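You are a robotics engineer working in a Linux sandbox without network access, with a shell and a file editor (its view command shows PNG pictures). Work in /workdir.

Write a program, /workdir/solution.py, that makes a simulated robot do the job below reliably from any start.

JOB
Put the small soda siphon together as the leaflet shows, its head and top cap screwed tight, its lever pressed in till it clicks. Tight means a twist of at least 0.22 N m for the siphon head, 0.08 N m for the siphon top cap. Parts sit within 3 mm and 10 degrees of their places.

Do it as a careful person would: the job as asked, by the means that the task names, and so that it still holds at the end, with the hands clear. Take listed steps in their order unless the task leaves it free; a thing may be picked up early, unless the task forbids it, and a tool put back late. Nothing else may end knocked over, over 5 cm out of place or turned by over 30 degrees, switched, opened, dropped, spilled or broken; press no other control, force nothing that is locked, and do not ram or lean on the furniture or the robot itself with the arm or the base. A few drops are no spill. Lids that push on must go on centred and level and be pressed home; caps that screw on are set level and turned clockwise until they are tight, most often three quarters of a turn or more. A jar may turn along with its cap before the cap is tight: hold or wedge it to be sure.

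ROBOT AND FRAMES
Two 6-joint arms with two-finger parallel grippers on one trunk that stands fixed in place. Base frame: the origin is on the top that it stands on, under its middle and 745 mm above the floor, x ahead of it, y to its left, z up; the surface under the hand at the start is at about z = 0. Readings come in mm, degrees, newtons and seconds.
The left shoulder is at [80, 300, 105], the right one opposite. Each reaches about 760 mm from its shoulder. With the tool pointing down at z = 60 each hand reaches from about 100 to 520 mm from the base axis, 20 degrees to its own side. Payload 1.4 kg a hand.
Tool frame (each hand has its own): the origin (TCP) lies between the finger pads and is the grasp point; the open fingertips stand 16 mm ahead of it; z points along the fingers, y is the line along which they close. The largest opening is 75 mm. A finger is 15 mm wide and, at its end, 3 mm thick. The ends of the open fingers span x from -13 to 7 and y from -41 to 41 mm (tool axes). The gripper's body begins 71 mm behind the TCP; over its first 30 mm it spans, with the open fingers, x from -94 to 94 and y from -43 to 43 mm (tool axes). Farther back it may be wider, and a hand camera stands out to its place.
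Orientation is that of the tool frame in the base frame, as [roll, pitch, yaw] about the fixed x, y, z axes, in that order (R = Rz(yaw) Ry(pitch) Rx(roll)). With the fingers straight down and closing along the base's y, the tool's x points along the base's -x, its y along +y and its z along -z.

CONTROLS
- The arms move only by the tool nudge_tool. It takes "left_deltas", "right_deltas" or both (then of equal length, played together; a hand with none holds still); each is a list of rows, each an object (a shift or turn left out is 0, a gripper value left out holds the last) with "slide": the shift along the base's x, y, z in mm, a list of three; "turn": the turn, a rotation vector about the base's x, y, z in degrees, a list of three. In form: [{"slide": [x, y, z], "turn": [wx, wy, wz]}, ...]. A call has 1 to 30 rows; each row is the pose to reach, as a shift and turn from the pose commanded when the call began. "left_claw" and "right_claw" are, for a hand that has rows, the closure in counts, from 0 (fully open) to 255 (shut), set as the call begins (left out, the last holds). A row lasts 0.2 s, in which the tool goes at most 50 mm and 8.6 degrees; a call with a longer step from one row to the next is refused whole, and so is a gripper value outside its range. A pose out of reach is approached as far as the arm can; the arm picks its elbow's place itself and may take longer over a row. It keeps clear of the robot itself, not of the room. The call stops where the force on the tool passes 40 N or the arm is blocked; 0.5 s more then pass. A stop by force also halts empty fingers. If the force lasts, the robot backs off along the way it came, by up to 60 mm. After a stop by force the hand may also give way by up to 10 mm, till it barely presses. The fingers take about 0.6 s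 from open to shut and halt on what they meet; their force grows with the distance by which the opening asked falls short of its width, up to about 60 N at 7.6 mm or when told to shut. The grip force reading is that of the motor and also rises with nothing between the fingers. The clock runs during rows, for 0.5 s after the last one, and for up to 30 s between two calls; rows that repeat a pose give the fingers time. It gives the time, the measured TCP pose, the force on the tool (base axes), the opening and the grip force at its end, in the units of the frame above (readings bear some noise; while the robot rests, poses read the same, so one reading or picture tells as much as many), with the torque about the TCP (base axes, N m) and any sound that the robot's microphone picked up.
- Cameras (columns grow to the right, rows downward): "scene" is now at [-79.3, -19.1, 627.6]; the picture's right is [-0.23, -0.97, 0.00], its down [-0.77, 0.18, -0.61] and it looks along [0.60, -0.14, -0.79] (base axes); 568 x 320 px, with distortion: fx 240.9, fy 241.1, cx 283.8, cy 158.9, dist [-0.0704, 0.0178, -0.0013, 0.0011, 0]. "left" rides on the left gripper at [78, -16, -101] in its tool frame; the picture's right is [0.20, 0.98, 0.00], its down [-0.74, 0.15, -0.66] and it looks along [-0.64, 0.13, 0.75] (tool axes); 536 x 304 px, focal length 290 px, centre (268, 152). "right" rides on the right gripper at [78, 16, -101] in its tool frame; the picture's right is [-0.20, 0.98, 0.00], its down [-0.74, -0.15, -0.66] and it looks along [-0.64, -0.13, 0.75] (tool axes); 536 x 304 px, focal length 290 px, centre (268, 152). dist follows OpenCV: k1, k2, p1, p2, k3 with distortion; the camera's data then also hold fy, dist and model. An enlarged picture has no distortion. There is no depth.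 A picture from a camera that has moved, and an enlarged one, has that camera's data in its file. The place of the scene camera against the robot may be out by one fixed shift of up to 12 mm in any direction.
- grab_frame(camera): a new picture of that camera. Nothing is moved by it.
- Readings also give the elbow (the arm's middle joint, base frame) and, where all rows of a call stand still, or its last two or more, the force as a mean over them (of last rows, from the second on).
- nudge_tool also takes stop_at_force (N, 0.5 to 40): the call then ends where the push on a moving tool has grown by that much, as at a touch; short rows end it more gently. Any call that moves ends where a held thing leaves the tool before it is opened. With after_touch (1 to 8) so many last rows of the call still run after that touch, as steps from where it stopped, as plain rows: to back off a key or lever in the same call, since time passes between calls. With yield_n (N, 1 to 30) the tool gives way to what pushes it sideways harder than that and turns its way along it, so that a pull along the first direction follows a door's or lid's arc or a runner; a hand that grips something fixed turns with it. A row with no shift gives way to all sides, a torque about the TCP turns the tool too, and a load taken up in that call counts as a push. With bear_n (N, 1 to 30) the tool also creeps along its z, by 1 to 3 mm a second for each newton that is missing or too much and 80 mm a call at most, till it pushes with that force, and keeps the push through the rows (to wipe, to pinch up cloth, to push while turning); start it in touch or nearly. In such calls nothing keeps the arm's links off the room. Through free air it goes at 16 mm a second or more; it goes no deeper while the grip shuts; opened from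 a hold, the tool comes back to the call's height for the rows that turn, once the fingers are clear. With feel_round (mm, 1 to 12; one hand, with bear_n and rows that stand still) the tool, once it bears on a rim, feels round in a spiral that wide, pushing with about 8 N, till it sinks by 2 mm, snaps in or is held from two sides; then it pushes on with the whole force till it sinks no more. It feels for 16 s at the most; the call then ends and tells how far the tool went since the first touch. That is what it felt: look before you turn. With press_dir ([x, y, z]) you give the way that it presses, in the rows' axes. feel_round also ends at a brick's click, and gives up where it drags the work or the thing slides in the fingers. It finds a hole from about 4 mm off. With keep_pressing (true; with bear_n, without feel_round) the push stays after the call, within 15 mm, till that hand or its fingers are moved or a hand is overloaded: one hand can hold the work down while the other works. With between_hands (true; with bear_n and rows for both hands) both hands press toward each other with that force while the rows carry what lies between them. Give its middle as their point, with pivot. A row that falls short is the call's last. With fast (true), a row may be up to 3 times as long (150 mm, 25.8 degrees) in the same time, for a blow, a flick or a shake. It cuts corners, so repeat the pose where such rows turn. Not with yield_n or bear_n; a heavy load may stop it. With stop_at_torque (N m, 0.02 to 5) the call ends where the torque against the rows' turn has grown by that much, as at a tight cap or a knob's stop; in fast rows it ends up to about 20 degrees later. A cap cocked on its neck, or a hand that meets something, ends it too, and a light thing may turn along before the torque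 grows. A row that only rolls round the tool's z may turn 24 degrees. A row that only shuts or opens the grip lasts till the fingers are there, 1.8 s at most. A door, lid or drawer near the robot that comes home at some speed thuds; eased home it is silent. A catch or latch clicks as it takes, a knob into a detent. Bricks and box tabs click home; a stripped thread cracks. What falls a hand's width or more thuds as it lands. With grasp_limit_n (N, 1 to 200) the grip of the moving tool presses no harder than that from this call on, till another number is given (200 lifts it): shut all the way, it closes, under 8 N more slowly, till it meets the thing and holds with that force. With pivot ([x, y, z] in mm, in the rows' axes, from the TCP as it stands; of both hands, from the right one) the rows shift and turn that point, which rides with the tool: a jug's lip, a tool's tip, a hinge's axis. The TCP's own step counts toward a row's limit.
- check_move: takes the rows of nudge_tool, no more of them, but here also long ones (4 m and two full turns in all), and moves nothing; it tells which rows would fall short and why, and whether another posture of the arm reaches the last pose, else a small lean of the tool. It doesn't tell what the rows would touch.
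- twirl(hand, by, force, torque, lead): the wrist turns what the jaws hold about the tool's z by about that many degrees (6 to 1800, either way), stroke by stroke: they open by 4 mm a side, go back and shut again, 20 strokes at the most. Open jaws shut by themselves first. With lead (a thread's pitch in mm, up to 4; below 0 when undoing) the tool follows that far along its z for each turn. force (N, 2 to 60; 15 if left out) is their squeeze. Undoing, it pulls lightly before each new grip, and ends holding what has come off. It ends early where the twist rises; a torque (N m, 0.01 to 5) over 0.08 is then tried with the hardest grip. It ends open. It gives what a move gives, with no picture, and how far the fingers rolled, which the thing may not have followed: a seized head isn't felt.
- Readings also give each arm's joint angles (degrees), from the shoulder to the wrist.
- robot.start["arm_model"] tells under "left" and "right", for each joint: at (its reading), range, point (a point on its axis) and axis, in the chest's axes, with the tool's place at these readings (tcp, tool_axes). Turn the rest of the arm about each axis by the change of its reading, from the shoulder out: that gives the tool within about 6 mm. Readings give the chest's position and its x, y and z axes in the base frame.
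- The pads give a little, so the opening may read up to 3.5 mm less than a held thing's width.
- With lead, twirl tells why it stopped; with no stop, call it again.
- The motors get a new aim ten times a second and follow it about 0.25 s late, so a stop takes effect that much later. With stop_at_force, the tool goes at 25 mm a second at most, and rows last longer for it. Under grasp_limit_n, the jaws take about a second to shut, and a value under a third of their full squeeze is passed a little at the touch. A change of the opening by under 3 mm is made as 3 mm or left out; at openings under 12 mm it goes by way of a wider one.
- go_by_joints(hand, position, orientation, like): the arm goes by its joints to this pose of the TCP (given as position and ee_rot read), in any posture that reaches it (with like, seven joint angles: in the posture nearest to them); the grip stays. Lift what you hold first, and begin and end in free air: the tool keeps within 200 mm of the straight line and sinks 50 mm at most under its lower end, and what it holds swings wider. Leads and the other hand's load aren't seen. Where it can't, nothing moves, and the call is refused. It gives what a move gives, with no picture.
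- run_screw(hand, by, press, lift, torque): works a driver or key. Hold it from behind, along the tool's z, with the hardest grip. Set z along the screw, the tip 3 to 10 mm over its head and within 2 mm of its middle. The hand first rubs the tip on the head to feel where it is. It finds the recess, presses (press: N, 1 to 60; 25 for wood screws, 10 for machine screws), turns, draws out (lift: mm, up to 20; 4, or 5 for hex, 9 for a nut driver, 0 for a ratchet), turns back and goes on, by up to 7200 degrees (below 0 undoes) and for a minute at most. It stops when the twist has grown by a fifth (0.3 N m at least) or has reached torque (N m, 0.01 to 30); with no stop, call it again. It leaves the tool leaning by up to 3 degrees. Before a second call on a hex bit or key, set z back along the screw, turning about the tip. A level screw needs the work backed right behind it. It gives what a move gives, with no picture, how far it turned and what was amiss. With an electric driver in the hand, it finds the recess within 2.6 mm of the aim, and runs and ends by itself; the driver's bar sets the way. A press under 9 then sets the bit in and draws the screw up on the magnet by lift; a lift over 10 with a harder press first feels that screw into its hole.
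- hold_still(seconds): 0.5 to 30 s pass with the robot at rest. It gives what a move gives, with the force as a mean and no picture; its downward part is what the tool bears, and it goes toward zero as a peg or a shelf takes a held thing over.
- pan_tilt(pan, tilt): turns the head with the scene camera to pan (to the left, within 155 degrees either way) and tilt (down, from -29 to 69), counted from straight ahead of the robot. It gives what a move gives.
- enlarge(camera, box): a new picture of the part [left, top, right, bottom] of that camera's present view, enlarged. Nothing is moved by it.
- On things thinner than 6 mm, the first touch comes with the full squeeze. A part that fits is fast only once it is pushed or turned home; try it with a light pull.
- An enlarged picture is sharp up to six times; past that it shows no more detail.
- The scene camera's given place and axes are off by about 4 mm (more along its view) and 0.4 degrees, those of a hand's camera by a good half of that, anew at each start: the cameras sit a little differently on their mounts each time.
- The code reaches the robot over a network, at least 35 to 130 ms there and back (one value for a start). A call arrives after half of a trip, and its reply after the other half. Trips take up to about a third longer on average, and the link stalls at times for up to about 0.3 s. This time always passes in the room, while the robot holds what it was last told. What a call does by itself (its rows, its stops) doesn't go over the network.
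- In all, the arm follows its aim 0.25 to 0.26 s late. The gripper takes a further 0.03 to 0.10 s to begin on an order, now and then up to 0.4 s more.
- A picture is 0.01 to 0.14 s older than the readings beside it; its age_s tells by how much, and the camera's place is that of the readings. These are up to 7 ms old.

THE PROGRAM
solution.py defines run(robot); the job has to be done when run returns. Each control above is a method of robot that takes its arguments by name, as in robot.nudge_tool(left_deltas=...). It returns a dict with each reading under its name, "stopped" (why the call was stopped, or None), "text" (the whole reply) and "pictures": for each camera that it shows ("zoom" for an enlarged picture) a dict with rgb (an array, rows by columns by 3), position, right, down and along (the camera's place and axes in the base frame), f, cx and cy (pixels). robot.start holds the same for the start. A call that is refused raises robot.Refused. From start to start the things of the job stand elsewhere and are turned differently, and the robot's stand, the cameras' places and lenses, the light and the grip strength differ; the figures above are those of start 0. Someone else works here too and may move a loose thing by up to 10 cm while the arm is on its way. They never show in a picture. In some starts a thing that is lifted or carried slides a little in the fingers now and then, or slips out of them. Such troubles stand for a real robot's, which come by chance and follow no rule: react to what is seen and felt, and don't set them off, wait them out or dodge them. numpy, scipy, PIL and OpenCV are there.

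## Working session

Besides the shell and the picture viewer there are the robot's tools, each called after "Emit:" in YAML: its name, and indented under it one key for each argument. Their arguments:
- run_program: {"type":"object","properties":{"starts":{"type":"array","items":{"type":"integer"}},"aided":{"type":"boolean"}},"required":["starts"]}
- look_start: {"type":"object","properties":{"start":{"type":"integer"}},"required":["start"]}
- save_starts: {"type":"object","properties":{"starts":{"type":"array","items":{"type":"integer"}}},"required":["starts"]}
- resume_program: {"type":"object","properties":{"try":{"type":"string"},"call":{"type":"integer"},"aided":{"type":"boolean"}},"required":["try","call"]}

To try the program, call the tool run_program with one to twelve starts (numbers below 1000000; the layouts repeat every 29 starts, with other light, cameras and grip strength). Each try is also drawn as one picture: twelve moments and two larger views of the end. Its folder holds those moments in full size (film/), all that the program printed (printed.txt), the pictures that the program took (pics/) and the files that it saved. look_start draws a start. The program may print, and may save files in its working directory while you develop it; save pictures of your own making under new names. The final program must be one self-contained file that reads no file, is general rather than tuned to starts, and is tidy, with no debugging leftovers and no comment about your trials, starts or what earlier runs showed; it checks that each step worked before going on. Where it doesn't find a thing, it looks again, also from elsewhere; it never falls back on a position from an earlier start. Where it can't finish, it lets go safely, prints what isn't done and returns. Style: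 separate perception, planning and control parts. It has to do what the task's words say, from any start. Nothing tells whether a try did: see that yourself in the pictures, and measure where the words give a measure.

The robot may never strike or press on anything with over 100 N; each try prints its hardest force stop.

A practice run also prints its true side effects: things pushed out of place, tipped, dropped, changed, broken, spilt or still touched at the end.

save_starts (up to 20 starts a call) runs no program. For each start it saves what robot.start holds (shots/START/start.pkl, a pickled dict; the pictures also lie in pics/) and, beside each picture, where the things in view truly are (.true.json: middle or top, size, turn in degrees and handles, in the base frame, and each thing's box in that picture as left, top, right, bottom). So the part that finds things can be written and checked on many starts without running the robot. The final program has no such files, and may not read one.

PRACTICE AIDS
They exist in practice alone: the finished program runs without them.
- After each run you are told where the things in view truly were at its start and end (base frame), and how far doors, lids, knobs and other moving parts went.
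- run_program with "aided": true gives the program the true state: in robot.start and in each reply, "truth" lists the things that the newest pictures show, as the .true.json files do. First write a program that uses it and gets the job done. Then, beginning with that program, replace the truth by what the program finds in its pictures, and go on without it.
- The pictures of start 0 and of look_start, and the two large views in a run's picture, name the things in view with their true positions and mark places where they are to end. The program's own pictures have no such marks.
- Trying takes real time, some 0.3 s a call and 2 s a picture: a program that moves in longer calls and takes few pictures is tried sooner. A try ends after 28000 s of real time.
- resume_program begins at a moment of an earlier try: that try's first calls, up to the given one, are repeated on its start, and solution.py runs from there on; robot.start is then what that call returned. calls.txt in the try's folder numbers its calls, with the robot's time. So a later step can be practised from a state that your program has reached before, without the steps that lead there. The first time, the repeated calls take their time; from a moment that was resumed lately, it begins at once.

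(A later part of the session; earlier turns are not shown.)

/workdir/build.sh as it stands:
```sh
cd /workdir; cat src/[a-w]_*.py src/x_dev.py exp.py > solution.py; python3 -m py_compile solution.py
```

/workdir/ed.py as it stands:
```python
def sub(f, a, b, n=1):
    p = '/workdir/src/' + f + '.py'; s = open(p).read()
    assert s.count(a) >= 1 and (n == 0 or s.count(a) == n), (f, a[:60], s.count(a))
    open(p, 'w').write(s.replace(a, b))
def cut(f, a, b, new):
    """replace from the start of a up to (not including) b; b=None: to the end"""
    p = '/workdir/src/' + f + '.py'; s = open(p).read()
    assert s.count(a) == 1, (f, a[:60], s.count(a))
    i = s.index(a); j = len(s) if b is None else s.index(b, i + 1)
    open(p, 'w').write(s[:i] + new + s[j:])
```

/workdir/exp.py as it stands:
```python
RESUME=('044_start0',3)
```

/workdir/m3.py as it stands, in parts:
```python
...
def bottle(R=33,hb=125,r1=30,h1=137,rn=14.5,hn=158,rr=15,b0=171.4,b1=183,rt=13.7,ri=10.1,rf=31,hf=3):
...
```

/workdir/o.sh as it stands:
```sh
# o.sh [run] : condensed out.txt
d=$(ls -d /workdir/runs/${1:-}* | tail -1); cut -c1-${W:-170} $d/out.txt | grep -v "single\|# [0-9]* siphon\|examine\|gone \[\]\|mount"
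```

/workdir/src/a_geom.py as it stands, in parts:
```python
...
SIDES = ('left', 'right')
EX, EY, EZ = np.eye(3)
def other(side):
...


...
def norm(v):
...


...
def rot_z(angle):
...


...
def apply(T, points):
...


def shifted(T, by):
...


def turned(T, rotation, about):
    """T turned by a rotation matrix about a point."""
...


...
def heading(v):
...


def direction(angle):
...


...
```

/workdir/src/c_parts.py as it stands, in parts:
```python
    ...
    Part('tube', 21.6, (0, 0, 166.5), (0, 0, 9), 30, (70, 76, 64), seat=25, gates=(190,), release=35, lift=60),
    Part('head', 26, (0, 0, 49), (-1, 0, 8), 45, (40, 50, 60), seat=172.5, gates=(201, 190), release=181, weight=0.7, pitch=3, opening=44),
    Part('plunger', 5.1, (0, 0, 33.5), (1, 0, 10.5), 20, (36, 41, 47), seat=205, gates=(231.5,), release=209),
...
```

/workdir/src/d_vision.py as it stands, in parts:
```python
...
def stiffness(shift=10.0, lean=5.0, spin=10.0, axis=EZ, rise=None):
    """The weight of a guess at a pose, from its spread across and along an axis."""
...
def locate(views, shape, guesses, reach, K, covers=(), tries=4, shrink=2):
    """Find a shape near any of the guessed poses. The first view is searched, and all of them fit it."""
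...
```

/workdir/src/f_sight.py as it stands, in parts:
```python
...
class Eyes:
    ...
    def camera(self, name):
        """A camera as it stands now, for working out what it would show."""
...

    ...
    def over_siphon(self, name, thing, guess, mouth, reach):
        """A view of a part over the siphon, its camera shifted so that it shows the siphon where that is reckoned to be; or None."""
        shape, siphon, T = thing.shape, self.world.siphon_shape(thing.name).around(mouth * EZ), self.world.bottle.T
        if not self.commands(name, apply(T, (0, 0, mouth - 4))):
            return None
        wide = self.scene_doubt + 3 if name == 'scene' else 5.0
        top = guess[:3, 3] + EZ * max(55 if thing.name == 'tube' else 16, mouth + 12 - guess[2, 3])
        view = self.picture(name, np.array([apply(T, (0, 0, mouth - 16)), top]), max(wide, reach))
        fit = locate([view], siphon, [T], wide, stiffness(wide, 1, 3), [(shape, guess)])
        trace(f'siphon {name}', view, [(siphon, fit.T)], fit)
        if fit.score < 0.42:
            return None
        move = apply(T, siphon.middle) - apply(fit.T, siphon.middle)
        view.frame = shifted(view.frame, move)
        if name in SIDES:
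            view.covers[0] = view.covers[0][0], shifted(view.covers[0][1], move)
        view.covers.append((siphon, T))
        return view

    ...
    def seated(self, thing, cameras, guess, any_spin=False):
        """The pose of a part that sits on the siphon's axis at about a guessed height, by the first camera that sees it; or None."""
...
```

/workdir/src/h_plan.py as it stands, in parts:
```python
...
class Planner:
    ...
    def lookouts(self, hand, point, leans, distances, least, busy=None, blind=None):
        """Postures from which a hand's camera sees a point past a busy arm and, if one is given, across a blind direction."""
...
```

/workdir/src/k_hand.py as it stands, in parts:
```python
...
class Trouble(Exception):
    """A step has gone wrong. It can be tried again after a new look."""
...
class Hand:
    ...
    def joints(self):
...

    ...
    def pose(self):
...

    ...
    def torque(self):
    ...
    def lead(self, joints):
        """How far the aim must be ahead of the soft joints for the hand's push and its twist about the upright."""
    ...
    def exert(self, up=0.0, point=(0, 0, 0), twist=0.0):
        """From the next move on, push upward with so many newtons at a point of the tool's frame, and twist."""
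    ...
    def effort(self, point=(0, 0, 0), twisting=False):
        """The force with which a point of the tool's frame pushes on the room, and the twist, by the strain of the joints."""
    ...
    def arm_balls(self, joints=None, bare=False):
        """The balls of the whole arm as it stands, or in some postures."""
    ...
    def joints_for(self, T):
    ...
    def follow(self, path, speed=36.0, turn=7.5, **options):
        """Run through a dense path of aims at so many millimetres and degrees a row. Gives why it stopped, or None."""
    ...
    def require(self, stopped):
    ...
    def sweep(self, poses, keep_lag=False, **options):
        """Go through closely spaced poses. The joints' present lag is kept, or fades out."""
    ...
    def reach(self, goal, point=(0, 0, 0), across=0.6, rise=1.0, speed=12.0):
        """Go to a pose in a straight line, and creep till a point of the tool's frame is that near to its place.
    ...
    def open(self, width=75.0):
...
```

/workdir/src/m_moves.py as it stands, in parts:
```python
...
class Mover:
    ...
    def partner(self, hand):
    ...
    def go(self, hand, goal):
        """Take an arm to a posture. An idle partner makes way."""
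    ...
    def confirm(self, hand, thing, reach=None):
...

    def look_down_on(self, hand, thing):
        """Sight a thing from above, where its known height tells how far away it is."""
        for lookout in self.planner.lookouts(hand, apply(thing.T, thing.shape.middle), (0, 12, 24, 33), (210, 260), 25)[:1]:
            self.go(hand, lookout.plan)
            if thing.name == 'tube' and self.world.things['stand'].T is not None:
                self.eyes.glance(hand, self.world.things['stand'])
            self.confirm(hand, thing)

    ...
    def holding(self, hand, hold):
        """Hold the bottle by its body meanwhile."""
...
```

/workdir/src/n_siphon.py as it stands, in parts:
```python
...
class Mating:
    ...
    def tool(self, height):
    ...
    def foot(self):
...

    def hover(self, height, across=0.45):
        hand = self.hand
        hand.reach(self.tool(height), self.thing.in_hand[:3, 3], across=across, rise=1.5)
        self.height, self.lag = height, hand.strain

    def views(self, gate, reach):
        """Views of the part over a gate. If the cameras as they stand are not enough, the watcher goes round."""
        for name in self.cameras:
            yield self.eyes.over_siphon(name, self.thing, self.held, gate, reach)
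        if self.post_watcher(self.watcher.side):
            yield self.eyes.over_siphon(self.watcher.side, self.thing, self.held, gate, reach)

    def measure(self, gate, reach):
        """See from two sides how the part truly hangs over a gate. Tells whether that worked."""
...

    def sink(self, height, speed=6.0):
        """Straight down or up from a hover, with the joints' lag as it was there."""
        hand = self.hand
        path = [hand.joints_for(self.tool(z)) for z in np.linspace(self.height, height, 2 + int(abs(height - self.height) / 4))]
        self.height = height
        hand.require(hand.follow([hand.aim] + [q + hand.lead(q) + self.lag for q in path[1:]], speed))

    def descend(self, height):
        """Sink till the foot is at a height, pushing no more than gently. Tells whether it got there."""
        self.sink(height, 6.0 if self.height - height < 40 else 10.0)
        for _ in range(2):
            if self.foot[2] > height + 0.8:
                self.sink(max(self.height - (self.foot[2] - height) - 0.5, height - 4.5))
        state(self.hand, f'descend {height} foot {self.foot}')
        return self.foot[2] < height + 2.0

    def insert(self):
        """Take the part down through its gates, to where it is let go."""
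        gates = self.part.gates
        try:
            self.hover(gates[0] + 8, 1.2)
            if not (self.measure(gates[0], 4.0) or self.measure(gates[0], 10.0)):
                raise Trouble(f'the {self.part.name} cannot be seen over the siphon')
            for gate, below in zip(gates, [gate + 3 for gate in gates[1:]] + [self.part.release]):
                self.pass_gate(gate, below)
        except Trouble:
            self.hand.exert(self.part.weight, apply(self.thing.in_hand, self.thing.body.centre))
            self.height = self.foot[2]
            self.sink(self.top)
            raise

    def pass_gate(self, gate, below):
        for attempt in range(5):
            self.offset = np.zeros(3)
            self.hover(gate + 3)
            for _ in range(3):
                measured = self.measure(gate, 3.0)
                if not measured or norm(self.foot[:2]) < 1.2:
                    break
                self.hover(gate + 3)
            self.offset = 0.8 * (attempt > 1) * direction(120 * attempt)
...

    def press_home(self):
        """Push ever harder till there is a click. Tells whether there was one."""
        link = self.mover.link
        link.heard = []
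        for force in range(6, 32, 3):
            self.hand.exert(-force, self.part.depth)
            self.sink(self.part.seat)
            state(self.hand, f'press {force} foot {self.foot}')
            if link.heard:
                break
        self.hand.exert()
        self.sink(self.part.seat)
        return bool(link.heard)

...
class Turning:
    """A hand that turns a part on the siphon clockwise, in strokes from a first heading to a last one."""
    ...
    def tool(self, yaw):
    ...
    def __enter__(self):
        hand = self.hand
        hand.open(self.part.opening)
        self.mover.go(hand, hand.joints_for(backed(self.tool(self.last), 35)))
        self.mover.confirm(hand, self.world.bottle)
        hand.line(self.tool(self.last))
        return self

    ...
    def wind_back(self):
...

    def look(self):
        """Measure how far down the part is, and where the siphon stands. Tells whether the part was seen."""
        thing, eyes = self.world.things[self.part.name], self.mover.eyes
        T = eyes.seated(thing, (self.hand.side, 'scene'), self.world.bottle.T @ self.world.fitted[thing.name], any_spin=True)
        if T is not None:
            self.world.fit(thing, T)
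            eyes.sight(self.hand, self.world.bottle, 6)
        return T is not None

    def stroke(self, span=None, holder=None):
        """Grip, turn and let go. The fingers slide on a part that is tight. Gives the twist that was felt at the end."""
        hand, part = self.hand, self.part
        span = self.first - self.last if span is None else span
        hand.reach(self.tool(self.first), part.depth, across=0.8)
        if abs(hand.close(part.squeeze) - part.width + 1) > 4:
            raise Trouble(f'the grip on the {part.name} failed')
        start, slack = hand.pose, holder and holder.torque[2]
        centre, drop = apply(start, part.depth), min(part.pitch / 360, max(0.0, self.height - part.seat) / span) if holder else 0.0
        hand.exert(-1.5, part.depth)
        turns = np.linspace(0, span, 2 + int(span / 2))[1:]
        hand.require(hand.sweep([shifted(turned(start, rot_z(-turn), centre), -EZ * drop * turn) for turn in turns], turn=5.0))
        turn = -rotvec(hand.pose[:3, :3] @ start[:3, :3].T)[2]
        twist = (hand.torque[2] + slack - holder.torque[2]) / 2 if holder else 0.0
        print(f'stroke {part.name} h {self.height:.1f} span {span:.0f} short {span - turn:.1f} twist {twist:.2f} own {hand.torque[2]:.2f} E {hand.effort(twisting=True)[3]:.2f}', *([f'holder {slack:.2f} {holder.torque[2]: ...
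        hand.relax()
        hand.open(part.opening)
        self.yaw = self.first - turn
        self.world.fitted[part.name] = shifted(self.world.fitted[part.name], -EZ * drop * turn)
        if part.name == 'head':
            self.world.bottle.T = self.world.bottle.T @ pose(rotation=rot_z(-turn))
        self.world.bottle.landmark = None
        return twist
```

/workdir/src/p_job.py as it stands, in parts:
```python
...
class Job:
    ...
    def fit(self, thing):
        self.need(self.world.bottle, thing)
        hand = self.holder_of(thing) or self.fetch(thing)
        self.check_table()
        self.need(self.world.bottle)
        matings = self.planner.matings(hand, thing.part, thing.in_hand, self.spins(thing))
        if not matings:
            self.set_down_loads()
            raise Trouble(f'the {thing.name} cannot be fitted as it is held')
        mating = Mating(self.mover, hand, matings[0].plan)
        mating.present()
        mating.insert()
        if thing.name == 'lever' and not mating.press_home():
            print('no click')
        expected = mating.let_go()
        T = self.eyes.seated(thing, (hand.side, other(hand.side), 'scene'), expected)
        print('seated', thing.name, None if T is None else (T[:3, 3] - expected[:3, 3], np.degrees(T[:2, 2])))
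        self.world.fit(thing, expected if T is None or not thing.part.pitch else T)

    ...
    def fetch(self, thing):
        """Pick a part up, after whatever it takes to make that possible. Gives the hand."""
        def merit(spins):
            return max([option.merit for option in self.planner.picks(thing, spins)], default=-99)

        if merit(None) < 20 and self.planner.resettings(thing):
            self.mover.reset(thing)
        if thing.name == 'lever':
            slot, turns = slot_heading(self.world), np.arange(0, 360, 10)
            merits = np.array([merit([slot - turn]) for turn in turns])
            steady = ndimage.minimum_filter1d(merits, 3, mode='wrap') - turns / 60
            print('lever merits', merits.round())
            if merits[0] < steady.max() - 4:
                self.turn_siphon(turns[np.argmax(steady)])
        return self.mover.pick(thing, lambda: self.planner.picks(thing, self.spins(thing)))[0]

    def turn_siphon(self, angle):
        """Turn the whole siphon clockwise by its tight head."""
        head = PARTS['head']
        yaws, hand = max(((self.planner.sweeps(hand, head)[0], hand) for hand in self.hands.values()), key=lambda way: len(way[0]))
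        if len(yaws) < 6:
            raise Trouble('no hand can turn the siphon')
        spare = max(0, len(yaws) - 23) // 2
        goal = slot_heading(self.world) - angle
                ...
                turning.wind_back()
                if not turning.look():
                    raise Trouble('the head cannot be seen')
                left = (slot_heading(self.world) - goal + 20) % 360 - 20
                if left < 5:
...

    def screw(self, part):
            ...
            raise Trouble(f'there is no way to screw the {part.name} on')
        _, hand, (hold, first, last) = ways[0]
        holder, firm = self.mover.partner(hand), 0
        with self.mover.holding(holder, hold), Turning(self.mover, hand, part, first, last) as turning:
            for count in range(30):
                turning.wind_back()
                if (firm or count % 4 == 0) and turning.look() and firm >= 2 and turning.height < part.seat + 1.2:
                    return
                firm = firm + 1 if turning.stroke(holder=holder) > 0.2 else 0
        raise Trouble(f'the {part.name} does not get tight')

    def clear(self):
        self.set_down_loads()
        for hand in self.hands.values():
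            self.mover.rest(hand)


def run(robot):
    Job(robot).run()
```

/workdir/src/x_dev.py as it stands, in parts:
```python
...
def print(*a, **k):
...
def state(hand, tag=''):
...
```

View /workdir/tmp/a.png

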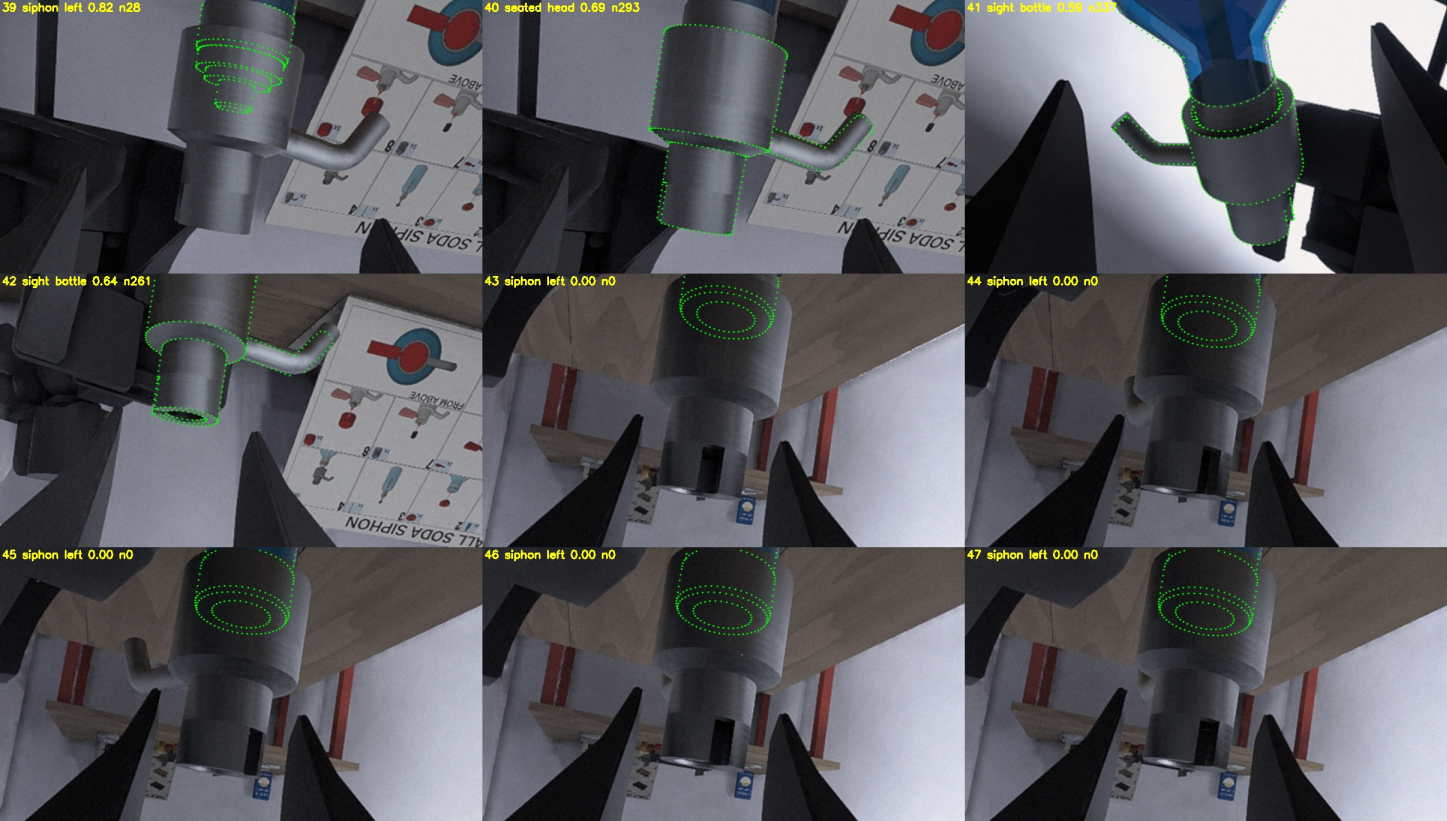

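```bash
cd /workdir && cat > e1.py <<'E'
from ed import *
cut('n_siphon', "    def hover(self", "    def views(self", "")
cut('n_siphon', "    def sink(self", "    def press_home(self", '''    def sink(self, height, speed=6.0):
        """Straight down or up, allowing for the lag of the joints."""
        hand = self.hand
        path = [hand.joints_for(self.tool(z)) for z in np.linspace(self.height, height, 2 + int(abs(height - self.height) / 4))]
        self.height = height
        hand.require(hand.follow([hand.aim] + [q + hand.lead(q) + self.lag for q in path[1:]], speed))

    def hover(self, height, across):
        """Come down to a height in free air, again and again till the joints' lag in sinking is learnt."""
        for attempt in range(8):
            self.sink(height + 8)
            self.sink(height)
            miss = self.foot - self.offset - height * EZ
            settled = norm(miss[:2]) < across * max(1.0, attempt / 4) and abs(miss[2]) < 1.8
            self.lag += (0.25 if settled else 0.6) * np.clip(self.hand.joints_for(self.tool(height)) - self.hand.joints, -1.0, 1.0)
            if settled:
                break
        print('  hover', attempt, self.foot)

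    def descend(self, height):
        """Sink till the foot is at a height, pushing no more than gently. Tells whether it got there."""
        self.sink(height, 6.0 if self.height - height < 40 else 10.0)
        if self.foot[2] > height + 1.0:
            self.sink(height - min(self.foot[2] - height, 3.0))
        state(self.hand, f'descend {height} foot {self.foot}')
        return self.foot[2] < height + 2.0

    def insert(self):
        """Take the part down through its gates, to where it is let go."""
        gates = self.part.gates
        try:
            self.hover(gates[0] + 7, 3.0)
            if not (self.measure(gates[0], 4.0) or self.measure(gates[0], 10.0)):
                raise Trouble(f'the {self.part.name} cannot be seen over the siphon')
            for gate, below in zip(gates, [gate + 4 for gate in gates[1:]] + [self.part.release]):
                self.pass_gate(gate, below)
        except Trouble:
            self.hand.exert(self.part.weight, apply(self.thing.in_hand, self.thing.body.centre))
            self.height = self.foot[2]
            self.sink(self.top)
            raise

    def pass_gate(self, gate, below):
        """Line the part up over a gate and peck till it is through. Later rounds try a little to each side."""
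        for attempt in range(6):
            self.offset = np.zeros(3)
            for _ in range(3):
                self.hover(gate + 3, 1.2)
                before = self.bias
                if not self.measure(gate, 3.0) or norm((self.bias - before)[:2]) < 1.2:
                    break
            self.offset = 0.8 * (attempt > 1) * direction(90 * attempt)
            for _ in range(3):
                self.hover(gate + 3, 0.6)
                if self.descend(max(gate - 5, below)) and (below >= gate - 5 or self.descend(below)):
                    return
                self.bottle.landmark = None
        raise Trouble(f'the {self.part.name} does not go in')

''')
cut('n_siphon', "    def look(self):", "    def stroke(self", "")
sub('n_siphon', "        start, slack = hand.pose, holder and holder.torque[2]\n", "        start = hand.pose\n")
sub('n_siphon', "        hand.require(hand.sweep([shifted(turned(start, rot_z(-turn), centre), -EZ * drop * turn) for turn in turns], turn=5.0))", "        hand.sweep([shifted(turned(start, rot_z(-turn), centre), -EZ * drop * turn) for turn in turns], turn=5.0)")
sub('n_siphon', "(hand.torque[2] + slack - holder.torque[2]) / 2 if holder", "(hand.torque[2] - hand.effort(twisting=True)[3] - holder.torque[2]) / 3 if holder")
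sub('n_siphon', "f'holder {slack:.2f} {holder.torque[2]:.2f}'", "f'holder {holder.torque[2]:.2f}'")
sub('n_siphon', "hand.reach(self.tool(self.first), part.depth, across=0.8)", "hand.reach(self.tool(self.first), part.depth, across=1.0, rise=1.5)")
sub('c_parts', "(-1, 0, 8), 45, (40, 50, 60)", "(-1, 0, 8), 58, (40, 50, 60)")
cut('p_job', "        _, hand, (hold, first, last) = ways[0]", "    def clear(self", '''        _, hand, (hold, first, last) = ways[0]
        holder, firm, thing = self.mover.partner(hand), 0, self.world.things[part.name]
        with self.mover.holding(holder, hold), Turning(self.mover, hand, part, first, last) as turning:
            strokes = math.ceil((360 * (turning.height - part.seat) / part.pitch + 150) / (first - last))
            for count in range(1, strokes + 8):
                turning.wind_back()
                firm = firm + 1 if turning.stroke(holder=holder) > 0.19 else 0
                if firm >= (3 if count >= strokes else 5):
                    break
        T = self.mover.find_seated(thing, self.world.bottle.T @ self.world.fitted[part.name], any_spin=True)
        if T is None:
            raise Trouble(f'the {part.name} cannot be seen on the siphon')
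        print('screwed', T[:3, 3], heading(T[:3, 0]))
        self.world.fit(thing, T)
        if firm < 3 or T[2, 3] > part.seat + 2.2:
            raise Trouble(f'the {part.name} is not tight')
        self.world.fit(thing, pose(rotation=T[:3, :3]))

''')
sub('p_job', "                if not turning.look():\n                    raise Trouble('the head cannot be seen')\n", "                self.mover.confirm(hand, self.world.bottle)\n")
sub('p_job', "T = self.eyes.seated(thing, (hand.side, other(hand.side), 'scene'), expected)", "T = self.mover.find_seated(thing, expected)")
sub('m_moves', "    def look_down_on(self", '''    def find_seated(self, thing, guess, any_spin=False):
        """The pose of a part that should sit on the siphon, seen from as many lookouts as it takes; or None."""
        T = self.eyes.seated(thing, SIDES, guess, any_spin)
        point, blind = self.planner.site + EZ * thing.part.gates[0], None
        for hand in list(self.hands.values()) * 2:
            if T is None:
                for lookout in self.planner.lookouts(hand, point, (25, 35, 45), (190, 220), 12, self.partner(hand).arm_balls(), blind)[:1]:
                    hand.open()
                    self.go(hand, lookout.plan)
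                    T, blind = self.eyes.seated(thing, (hand.side,), guess, any_spin), heading(point - self.eyes.camera(hand.side).eye)
        return T

    def look_down_on(self''')
sub('f_sight', "np.array([apply(T, (0, 0, mouth - 16)), top]), max(wide, reach))\n        fit = locate([view], siphon, [T], wide, stiffness(wide, 1, 3), [(shape, guess)])",
    "np.array([apply(T, (0, 0, mouth - 16)), top]), max(wide, reach))\n        fit = locate([view], siphon, [T], wide, stiffness(wide, 1, 3), [(shape, guess)])")
sub('f_sight', "        if fit.score < 0.42:\n            return None", "        if fit.score < 0.42 or fit.count < 40:\n            return None")
E
python3 e1.py && echo "RESUME=('046_start0',4)" > exp.py && sh build.sh; head -3 runs/046_start0/calls.txt | cut -c1-150; ls runs/046_start0/
```

```text
1 2.4 s nudge_tool
2 2.5 s grab_frame
3 5.3 s nudge_tool
calls.txt
ck_3.pkl
ck_4.pkl
ck_5.pkl
film
film.png
log.pkl
out.txt
pics
printed.txt
solution.py
tr
```

Emit:
resume_program:
  try: "046_start0"
  call: 126

```text
start 0: the program ran to its end; ended at 1332 s after 951 calls; force stops 0; side effects: ss lever is still touched; picture: runs/047_start0/film.png
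truly, at the start (base frame, mm): small siphon bottle middle [331.0, 57.0, 93.0], turned 171.0 degrees; neck seal middle [259.0, 216.0, 6.0], turned -167.0 degrees; dip tube middle [496.0, -14.0, 100.0], turned -170.0 degrees; valve plunger middle [358.0, -58.0, 19.0], turned -108.0 degrees; valve spring middle [438.0, -229.0, 8.0], turned 137.0 degrees; siphon head middle [396.0, -142.0, 13.0], turned -134.0 degrees; siphon lever middle [205.0, -148.0, 7.0], turned -41.0 degrees; siphon top cap middle [224.0, -15.0, 14.0], turned 165.0 degrees; tube stand middle [496.0, -14.0, 25.0], turned -170.0 degrees; siphon leaflet middle [755.0, -280.0, 133.0], turned -178.0 degrees
truly, at the end (base frame, mm): small siphon bottle middle [325.0, 51.0, 93.0], turned -106.0 degrees; valve plunger middle [325.0, 50.0, 224.0], turned -15.0 degrees; siphon head middle [331.0, 70.0, 202.0], turned -109.0 degrees; siphon lever middle [351.0, 65.0, 252.0], turned -3.0 degrees; siphon top cap middle [224.0, -15.0, 14.0], turned 165.0 degrees; tube stand middle [495.0, -13.0, 25.0], turned -170.0 degrees
Trouble: the lever does not go in
Trouble: the lever does not go in
Trouble: the lever does not go in
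Trouble: the left hand cannot reach its goal
Trouble: there is no place to lay the lever down
Trouble: there is no place to lay the lever down
Not done: put the lever in place; put the spring in place; put the cap in place; screw the cap tight; take the
```

```bash
cd /workdir && W=125 sh o.sh | grep -v "^at grasp\|^lifted\|  foot" | head -120
```

```text
===== STEP 4 put the head in place: call 127 clock 132.3 real 21 cpu 0
  # 1 sight head 0.72 n279 [ 403.55 -172.58   26.04] axis [-44.14  33.84]
approach head right 27 merit 39 lean 96 [  38.29   13.73  113.77   47.62    6.92 -103.31]
  # 2 sight head 0.68 n239 [ 402.14 -171.81   25.6 ] axis [-44.14  33.71]
  # 3 sight head 0.69 n328 [ 402.22 -171.65   24.95] axis [-44.08  33.83]
  # 4 inspect head 0.66 n372 [ 402.51 -172.52   46.81] axis [-44.37  33.52]
   in hand change [-0.1  -0.02 -0.2 ] [ 0.55 -0.05 -0.69]
  # 5 inspect head 0.72 n343 [332.65  56.42 215.42] axis [-0.13  0.27]
   in hand change [-0.08  0.02  0.03] [-0.21 -0.13  0.46]
  # 6 sight bottle 0.61 n184 [330.14  60.19  -0.03] axis [ 0.19 -0.15]
  hover 1 [ -1.16   0.81 208.83]
   compare [-0.97  4.51  1.16] [0.54 0.83 0.02] [0.82 0.59]
  hover 0 [ -0.33   0.07 204.72]
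   compare [-0.35  0.42 -0.27] [-0.01 -0.02  0.31] [0.75 0.57]
  hover 0 [  0.33  -0.39 203.51]
descend 196 foot [  0.78  -0.66 194.22] t179.8 right p [329.95  47.96 240.71] lag [ 0.35 -0.77  1.42] E [0.55 1.28 0.94 0.01]
descend 194 foot [  0.78  -0.66 194.22] t180.6 right p [329.95  47.96 240.71] lag [ 0.36 -0.77  2.  ] E [0.6  1.33 1.03 0.02]
  hover 3 [  0.03  -0.41 193.9 ]
   compare [-0.32  0.15  0.31] [-0.09  0.02 -0.57] [0.78 0.48]
  hover 3 [  0.44   0.31 194.  ]
descend 185 foot [ -0.39  -0.54 184.68] t201.7 right p [329.11  47.83 230.85] lag [-0.23 -0.86  1.94] E [0.99 1.28 0.55 0.11]
descend 181 foot [ -0.2   -0.14 181.28] t202.6 right p [329.35  48.12 227.44] lag [-0.5  -0.2   2.52] E [1.15 0.67 0.47 0.16]
  # 22 seated head 0.69 n390 [331.7   58.47 179.83] axis [-0.1 -0.2]
seated head (array([ 0.89, -1.19, -1.17]), array([-0.1, -0.2]))
===== STEP 5 screw the head tight: call 194 clock 214.0 real 70 cpu 10
  # 23 sight bottle 0.57 n334 [332.39  56.18   0.71] axis [-0.99  0.18]
holding t228.2 right p [326.65  47.95 114.58] lag [ 0.02 -0.2   0.2 ] E [ 0.08  0.37 -0.05 -0.02] F [ 1.6  2.2 -0.6] M [ 0.06
  # 24 sight bottle 0.67 n266 [330.33  58.97   1.15] axis [0.05 0.03]
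stroke head h 179.8 span 95 short 0.4 twist 0.09 own 0.11 E -0.13 holder -0.04 w 25.2
stroke head h 179.0 span 95 short -0.1 twist 0.07 own 0.07 E -0.08 holder -0.07 w 24.8
stroke head h 178.3 span 95 short 0.3 twist 0.06 own 0.14 E -0.12 holder 0.08 w 24.5
stroke head h 177.5 span 95 short 0.4 twist 0.12 own 0.16 E -0.15 holder -0.04 w 24.8
stroke head h 176.7 span 95 short -0.1 twist 0.05 own -0.01 E -0.06 holder -0.11 w 24.5
stroke head h 175.9 span 95 short 0.6 twist 0.08 own 0.01 E -0.22 holder -0.02 w 24.5
stroke head h 175.1 span 95 short 0.1 twist 0.10 own 0.15 E -0.11 holder -0.04 w 24.8
stroke head h 174.3 span 95 short 0.4 twist 0.12 own 0.15 E -0.17 holder -0.05 w 24.8
stroke head h 173.5 span 95 short 0.1 twist 0.12 own 0.11 E -0.15 holder -0.09 w 25.2
stroke head h 172.7 span 95 short 0.1 twist 0.07 own 0.02 E -0.13 holder -0.05 w 25.2
stroke head h 172.5 span 95 short 0.2 twist 0.13 own 0.14 E -0.11 holder -0.13 w 24.8
stroke head h 172.5 span 95 short 1.9 twist 0.47 own 0.40 E -0.65 holder -0.36 w 24.8
stroke head h 172.5 span 95 short 0.6 twist 0.49 own 0.49 E -0.56 holder -0.42 w 24.1
stroke head h 172.5 span 95 short 0.9 twist 0.49 own 0.48 E -0.62 holder -0.38 w 23.8
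  # 27 seated head 0.50 n250 [330.44  57.01 172.11] axis [0.55 1.41]
screwed [330.44  57.01 172.11] 51.05340843100625
===== STEP 6 put the plunger in place: call 320 clock 426.2 real 285 cpu 13
  # 28 sight plunger 0.72 n178 [354.52 -56.76  -0.45] axis [-0.37 -0.45]
approach plunger right 35 merit 45 lean 41 [ 38.67  -0.02 130.71   4.89  -4.63  -3.92]
  # 29 sight plunger 0.76 n134 [355.92 -57.02  -0.57] axis [-0.8  -0.06]
  # 30 sight plunger 0.65 n200 [354.16 -58.21   0.32] axis [0.03 0.4 ]
  # 31 inspect plunger 0.68 n168 [353.37 -59.37  20.09] axis [0.47 0.65]
   in hand change [ 0.07  0.28 -0.06] [-0.02 -0.16  0.38]
  # 32 inspect plunger 0.67 n168 [331.49  54.31 246.27] axis [-0.27  0.14]
   in hand change [ 0.06  0.04 -0.06] [-0.19 -0.06  0.43]
  # 33 sight bottle 0.73 n83 [330.02  54.18  -1.1 ] axis [0.02 0.07]
  # 34 sight bottle 0.54 n183 [332.32  56.01  -0.36] axis [-0.34  0.13]
  hover 1 [ -0.62  -0.24 237.13]
   compare [-1.02 -0.32  0.89] [ 0.32  0.41 -0.04] [0.67 0.51]
  hover 0 [  0.23   0.03 234.17]
   compare [-0.09 -0.08 -0.27] [-0.14  0.3   0.01] [0.64 0.51]
  hover 0 [  0.25  -0.48 233.79]
descend 226.5 foot [  0.43  -0.29 226.75] t470.2 right p [328.2   50.5  268.47] lag [-0.76  0.58 -2.35] E [ 0.06 -0.31  0.5  
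descend 209 foot [  0.5   0.4 208.4] t471.8 right p [328.3   51.25 250.12] lag [-0.81  1.35 -3.22] E [-0.04 -0.51  0.78  0.01
  # 44 seated plunger 0.63 n36 [330.86  55.35 205.42] axis [ 0.02 -0.1 ]
seated plunger (array([-0.09, -0.07,  0.42]), array([ 0.02, -0.1 ]))
===== STEP 7 put the lever in place: call 364 clock 477.2 real 315 cpu 20
lever merits [-99. -99. -99. -99. -99. -99. -99. -99. -99. -99. -99. -99. -99. -99. -99. -99. -99. -99. -99. -99. -99. -99. -
  # 45 sight bottle 0.62 n247 [329.36  56.85  -1.21] axis [ 0.25 -0.07]
  # 46 sight bottle 0.57 n296 [331.95  56.19   0.9 ] axis [-0.56 -0.05]
stroke head h 172.5 span 95 short 0.2 twist 0.00 own 0.05 E -0.13 w 24.5
  # 47 sight bottle 0.55 n299 [330.36  56.27   0.17] axis [-0.11 -0.06]
stroke head h 172.5 span 95 short 0.2 twist 0.00 own 0.02 E -0.14 w 24.5
  # 48 sight bottle 0.59 n230 [326.92  54.43   0.24] axis [-0.15 -0.03]
stroke head h 172.5 span 88 short -0.2 twist 0.00 own 0.15 E -0.04 w 24.8
  # 49 sight bottle 0.54 n283 [321.9   52.91   0.27] axis [0.07 0.02]
  # 50 sight lever 0.71 n179 [ 181.18 -131.74   -0.42] axis [-0.29  1.38]
approach lever left 3 merit 44 lean 36 [-75.8   28.58  96.63  25.07 -19.87 -31.15]
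  # 51 sight lever 0.71 n197 [ 182.48 -130.4     0.1 ] axis [-3.6  -2.74]
  # 52 sight lever 0.71 n302 [ 182.02 -128.68    0.35] axis [-0.34  0.37]
  # 53 inspect lever 0.69 n226 [ 179.68 -128.13   21.28] axis [-0.69 -0.35]
   in hand change [-0.37 -0.78  0.17] [-1.08 -0.01  0.64]
  # 54 inspect lever 0.66 n228 [317.75  51.04 259.38] axis [0.18 0.24]
   in hand change [ 0.12  0.13 -0.32] [ 0.11  0.07 -0.09]
  # 55 sight bottle 0.73 n74 [319.38  51.26  -1.11] axis [0.9  0.09]
  # 56 sight bottle 0.69 n111 [316.28  45.59  -1.2 ] axis [0.94 0.78]
  hover 0 [ -0.77   0.77 248.87]
   compare [ 1.52  1.12 -0.09] [ 0.08  0.31 -0.18] [0.69 0.59]
  hover 0 [ -0.     0.55 244.37]
   compare [ 0.27 -0.47 -0.55] [-0.15 -0.01 -0.01] [0.64 0.49]
  hover 1 [  0.34  -0.15 244.26]
descend 238 foot [  0.01   0.16 237.91] t581.5 left p [339.91  40.16 257.12] lag [ 0.17  0.31 -2.03] E [-0.23  0.06  0.66  0.
descend 235.5 foot [ -0.07   0.29 234.83] t582.4 left p [339.88  40.29 254.  ] lag [-0.24  0.06 -2.64] E [-0.27  0.06  0.79  
  hover 0 [  0.43  -0.58 235.46]
   compare [-1.11  0.17  0.71] [-0.02 -0.09  0.02] [0.71 0.66]
  hover 2 [ -0.13  -0.14 234.42]
descend 226.5 foot [  0.34  -0.28 231.27] t596.1 left p [341.09  39.94 250.3 ] lag [-0.45 -0.19  6.57] E [ 0.94 -0.62 -2.04 -
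  hover 1 [ -0.17   0.29 233.65]
descend 226.5 foot [  0.76  -0.71 231.29] t603.2 left p [341.39  39.5  250.44] lag [ 0.75 -0.23  6.71] E [ 0.62 -0.34 -1.92  
  hover 2 [ -0.14  -0.03 235.42]
descend 226.5 foot [  0.13  -0.62 231.27] t612.6 left p [340.84  39.52 250.3 ] lag [ 0.14 -0.03  5.53] E [ 0.76 -0.34 -1.61  
  hover 1 [  0.47  -0.16 235.78]
   compare [-0.2  -0.06 -0.3 ] [-0.09 -0.02 -0.06] [0.71 0.67]
  hover 2 [  0.2   -0.25 235.  ]
descend 226.5 foot [  1.19  -0.61 231.1 ] t629.4 left p [342.07  39.66 250.51] lag [ 0.38 -1.29  6.41] E [ 0.57 -0.52 -1.88 -
  hover 0 [ -0.09   0.28 235.04]
descend 226.5 foot [  0.47  -0.2  230.76] t634.2 left p [341.39  40.02 250.09] lag [-0.04 -0.53  6.15] E [ 0.7  -0.62 -1.88 -
  hover 0 [  0.18   0.1  234.61]
descend 226.5 foot [  0.33  -0.63 230.85] t639.0 left p [341.26  39.59 250.18] lag [-0.1  -0.9   6.28] E [ 0.72 -0.65 -1.92 -
  hover 0 [ -0.37   0.12 235.1 ]
   compare [0.06 0.28 0.26] [-0.09  0.17 -0.01] [0.69 0.67]
  hover 4 [ -0.52  -0.29 234.85]
descend 226.5 foot [ -0.49   0.08 231.04] t658.2 left p [340.31  40.1  250.22] lag [0.39 0.16 6.7 ] E [ 0.91 -0.41 -1.97 -0.0
  hover 4 [ -0.78   0.2  234.21]
descend 226.5 foot [ -0.22  -0.13 230.98] t672.5 left p [340.57  39.76 250.09] lag [ 0.51 -0.06  8.51] E [ 0.94 -0.66 -2.53  
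  hover 2 [ -0.53   0.13 234.61]
descend 226.5 foot [ -0.93   0.39 230.91] t681.9 left p [339.9   40.27 249.98] lag [-0.55  0.21  6.86] E [ 1.01 -0.65 -2.14  
  hover 0 [ -0.28   0.04 233.75]
   compare [-0.   -0.19  0.04] [ 0.07 -0.    0.25] [0.7  0.65]
  hover 0 [ -0.19  -0.35 233.22]
descend 226.5 foot [  1.64  -2.18 231.18] t691.4 left p [342.43  37.94 250.28] lag [ 1.   -1.47  6.65] E [ 0.76 -0.56 -1.81 -
  hover 0 [ -0.37  -0.6  234.82]
```

```bash
cd /workdir && wc -l src/*.py && cat exp.py && cat src/p_job.py
```

```text
   200 src/a_geom.py
   191 src/b_shapes.py
   133 src/c_parts.py
   252 src/d_vision.py
   113 src/e_calib.py
   149 src/f_scene.py
   208 src/f_sight.py
   133 src/f_survey.py
   180 src/g_collide.py
   292 src/h_plan.py
   233 src/k_hand.py
   224 src/m_moves.py
   215 src/n_siphon.py
   224 src/p_job.py
    74 src/x_dev.py
  2821 total
RESUME=('046_start0',4)


# =====================================================================================
# The job
# =====================================================================================

class Job:
    """The steps of the leaflet. Each starts from what is known of the table, so that it can be tried again."""

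    TRIES = 6

    def __init__(self, robot):
        self.mover = Mover(robot)
        self.link, self.world, self.hands = self.mover.link, self.mover.world, self.mover.hands
        self.eyes, self.planner, self.survey = self.mover.eyes, self.mover.planner, Survey(self.mover.eyes)
        self.steps = [('look at the table', self.prepare), ('stand the bottle between the arms', self.site_bottle)]
        for name in ORDER:
            self.steps.append((f'put the {name} in place', functools.partial(self.fit, self.world.things[name])))
            if PARTS[name].pitch:
                self.steps.append((f'screw the {name} tight', functools.partial(self.screw, PARTS[name])))
        self.steps.append(('take the hands clear', self.clear))

    def run(self):
        while self.steps:
            title, step = self.steps[0]
            checkpoint(self, title)
            if not self.persist(step):
                with contextlib.suppress(Trouble):
                    self.clear()
                print('Not done: ' + '; '.join(title for title, _ in self.steps))
                return
            self.steps.pop(0)
        print('The siphon is put together.')

    def persist(self, step):
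        for attempt in range(self.TRIES):
            try:
                if attempt:
                    self.recover()
                step()
                return True
            except Trouble as trouble:
                print(f'Trouble: {trouble}')
        return False

    # ---- finding things

    def missing(self):
        held = [hand.load for hand in self.hands.values()]
        return [thing for thing in self.world.things.values() if thing.T is None and thing.name not in self.world.fitted and thing not in held]

    def prepare(self):
        self.world.ground.learn(self.eyes.camera('scene'))
        for hand in self.hands.values():
            self.mover.rise(hand)
            if not self.eyes.measure_mount(hand):
                self.eyes.measure_mount(hand)
        for hand in self.hands.values():
            hand.travel([hand.joints, FOLDED])
        self.link.call('pan_tilt', pan=0, tilt=55)
        self.survey.find('scene', self.missing(), closely=True)
        for hand in self.hands.values():
            self.take_bearings(hand)
            self.mover.rest(hand)
        self.hunt(self.missing())

    def take_bearings(self, hand):
        """Learn where a hand truly is, by looking at standing things from two sides and from a safe distance."""
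        marks = [thing for thing in self.world.loose() if thing.standing and thing.name not in ('tube', 'spring')]
        blind, looks = None, 0
        for thing in marks[:3] * 2:
            point = apply(thing.T, thing.shape.middle)
            for lookout in self.planner.lookouts(hand, point, (10, 25, 40), (270, 330), 25 if looks else 45, blind=blind)[:1]:
                self.mover.go(hand, lookout.plan)
                if self.eyes.sight(hand, thing):
                    blind, looks = heading(point - self.eyes.camera(hand.side).eye), looks + 1
                    near = sorted(marks, key=lambda mark: norm(mark.centre - hand.pose[:3, 3]))
                    list(itertools.islice((mark for mark in near if mark is not thing and self.eyes.glance(hand, mark)), 2))
            if looks == 2:
                return
        raise Trouble(f'the {hand.side} hand cannot take its bearings')

    def hunt(self, things):
        """Search for things from more and more places. Gives those that are still missing."""
        for camera in ('scene',) + SIDES:
            things = things and self.survey.find(camera, things)
        if things:
            for hand in self.hands.values():
                self.mover.rest(hand)
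            things = self.survey.find('scene', things, closely=True)
        for point in self.survey.hiding_places() if things else ():
            lookouts = [option for hand in self.hands.values() if hand.load is None
                        for option in self.planner.lookouts(hand, point, (-15, 0, 15, 30), (300, 370), 30)]
            for _, hand, joints in best_first(lookouts)[:1] if things else ():
                hand.open()
                self.mover.go(hand, joints)
                things = self.survey.find(hand.side, things)
        return things

    def check_table(self):
        """Find again whatever has gone from its place."""
        gone = self.survey.vanished() + [thing for thing in self.world.loose() if thing.suspect]
        print('  gone', [thing.name for thing in gone])
        for thing in gone:
            thing.lose()
        self.hunt([thing for thing in self.missing() if thing in gone])

    def recover(self):
        for hand in self.hands.values():
            hand.relax(keep_weight=True)
            if hand.load is not None:
                with contextlib.suppress(Trouble):
                    self.mover.check_load(hand)
        self.check_table()

    def need(self, *things):
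        for thing in self.hunt([thing for thing in self.missing() if thing in things]):
            raise Trouble(f'the {thing.name} cannot be found')

    def holder_of(self, thing):
        return next((hand for hand in self.hands.values() if hand.load is thing), None)

    # ---- the steps

    def site_bottle(self):
        bottle = self.world.bottle
        self.set_down_loads()
        self.need(bottle)
        site = self.planner.best_site()
        print('site', site, self.planner.site)
        if norm(site - self.planner.site) > 1:
            self.mover.carry_bottle(site)

    def set_down_loads(self):
        for hand in self.hands.values():
            if hand.load is not None:
                self.mover.lay_down(hand)

    def fit(self, thing):
        self.need(self.world.bottle, thing)
        hand = self.holder_of(thing) or self.fetch(thing)
        self.check_table()
        self.need(self.world.bottle)
        matings = self.planner.matings(hand, thing.part, thing.in_hand, self.spins(thing))
        if not matings:
            self.set_down_loads()
            raise Trouble(f'the {thing.name} cannot be fitted as it is held')
        mating = Mating(self.mover, hand, matings[0].plan)
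        mating.present()
        mating.insert()
        if thing.name == 'lever' and not mating.press_home():
            print('no click')
        expected = mating.let_go()
        T = self.mover.find_seated(thing, expected)
        print('seated', thing.name, None if T is None else (T[:3, 3] - expected[:3, 3], np.degrees(T[:2, 2])))
        self.world.fit(thing, expected if T is None or not thing.part.pitch else T)

    def spins(self, thing):
        return [slot_heading(self.world)] if thing.name == 'lever' else None

    def fetch(self, thing):
        """Pick a part up, after whatever it takes to make that possible. Gives the hand."""
        def merit(spins):
            return max([option.merit for option in self.planner.picks(thing, spins)], default=-99)

        if merit(None) < 20 and self.planner.resettings(thing):
            self.mover.reset(thing)
        if thing.name == 'lever':
            slot, turns = slot_heading(self.world), np.arange(0, 360, 10)
            merits = np.array([merit([slot - turn]) for turn in turns])
            steady = ndimage.minimum_filter1d(merits, 3, mode='wrap') - turns / 60
            print('lever merits', merits.round())
            if merits[0] < steady.max() - 4:
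                self.turn_siphon(turns[np.argmax(steady)])
        return self.mover.pick(thing, lambda: self.planner.picks(thing, self.spins(thing)))[0]

    def turn_siphon(self, angle):
        """Turn the whole siphon clockwise by its tight head."""
        head = PARTS['head']
        yaws, hand = max(((self.planner.sweeps(hand, head)[0], hand) for hand in self.hands.values()), key=lambda way: len(way[0]))
        if len(yaws) < 6:
            raise Trouble('no hand can turn the siphon')
        spare = max(0, len(yaws) - 23) // 2
        goal = slot_heading(self.world) - angle
        with Turning(self.mover, hand, head, yaws[spare], yaws[-1 - spare]) as turning:
            for _ in range(10):
                turning.wind_back()
                self.mover.confirm(hand, self.world.bottle)
                left = (slot_heading(self.world) - goal + 20) % 360 - 20
                if left < 5:
                    return
                turning.stroke(min(left, turning.first - turning.last))

    def screw(self, part):
        self.need(self.world.bottle)
        ways = self.planner.screwings(part)
        if not ways:
            raise Trouble(f'there is no way to screw the {part.name} on')
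        _, hand, (hold, first, last) = ways[0]
        holder, firm, thing = self.mover.partner(hand), 0, self.world.things[part.name]
        with self.mover.holding(holder, hold), Turning(self.mover, hand, part, first, last) as turning:
            strokes = math.ceil((360 * (turning.height - part.seat) / part.pitch + 150) / (first - last))
            for count in range(1, strokes + 8):
                turning.wind_back()
                firm = firm + 1 if turning.stroke(holder=holder) > 0.19 else 0
                if firm >= (3 if count >= strokes else 5):
                    break
        T = self.mover.find_seated(thing, self.world.bottle.T @ self.world.fitted[part.name], any_spin=True)
        if T is None:
            raise Trouble(f'the {part.name} cannot be seen on the siphon')
        print('screwed', T[:3, 3], heading(T[:3, 0]))
        self.world.fit(thing, T)
        if firm < 3 or T[2, 3] > part.seat + 2.2:
            raise Trouble(f'the {part.name} is not tight')
        self.world.fit(thing, pose(rotation=T[:3, :3]))

    def clear(self):
        self.set_down_loads()
        for hand in self.hands.values():
            self.mover.rest(hand)


def run(robot):
    Job(robot).run()
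```

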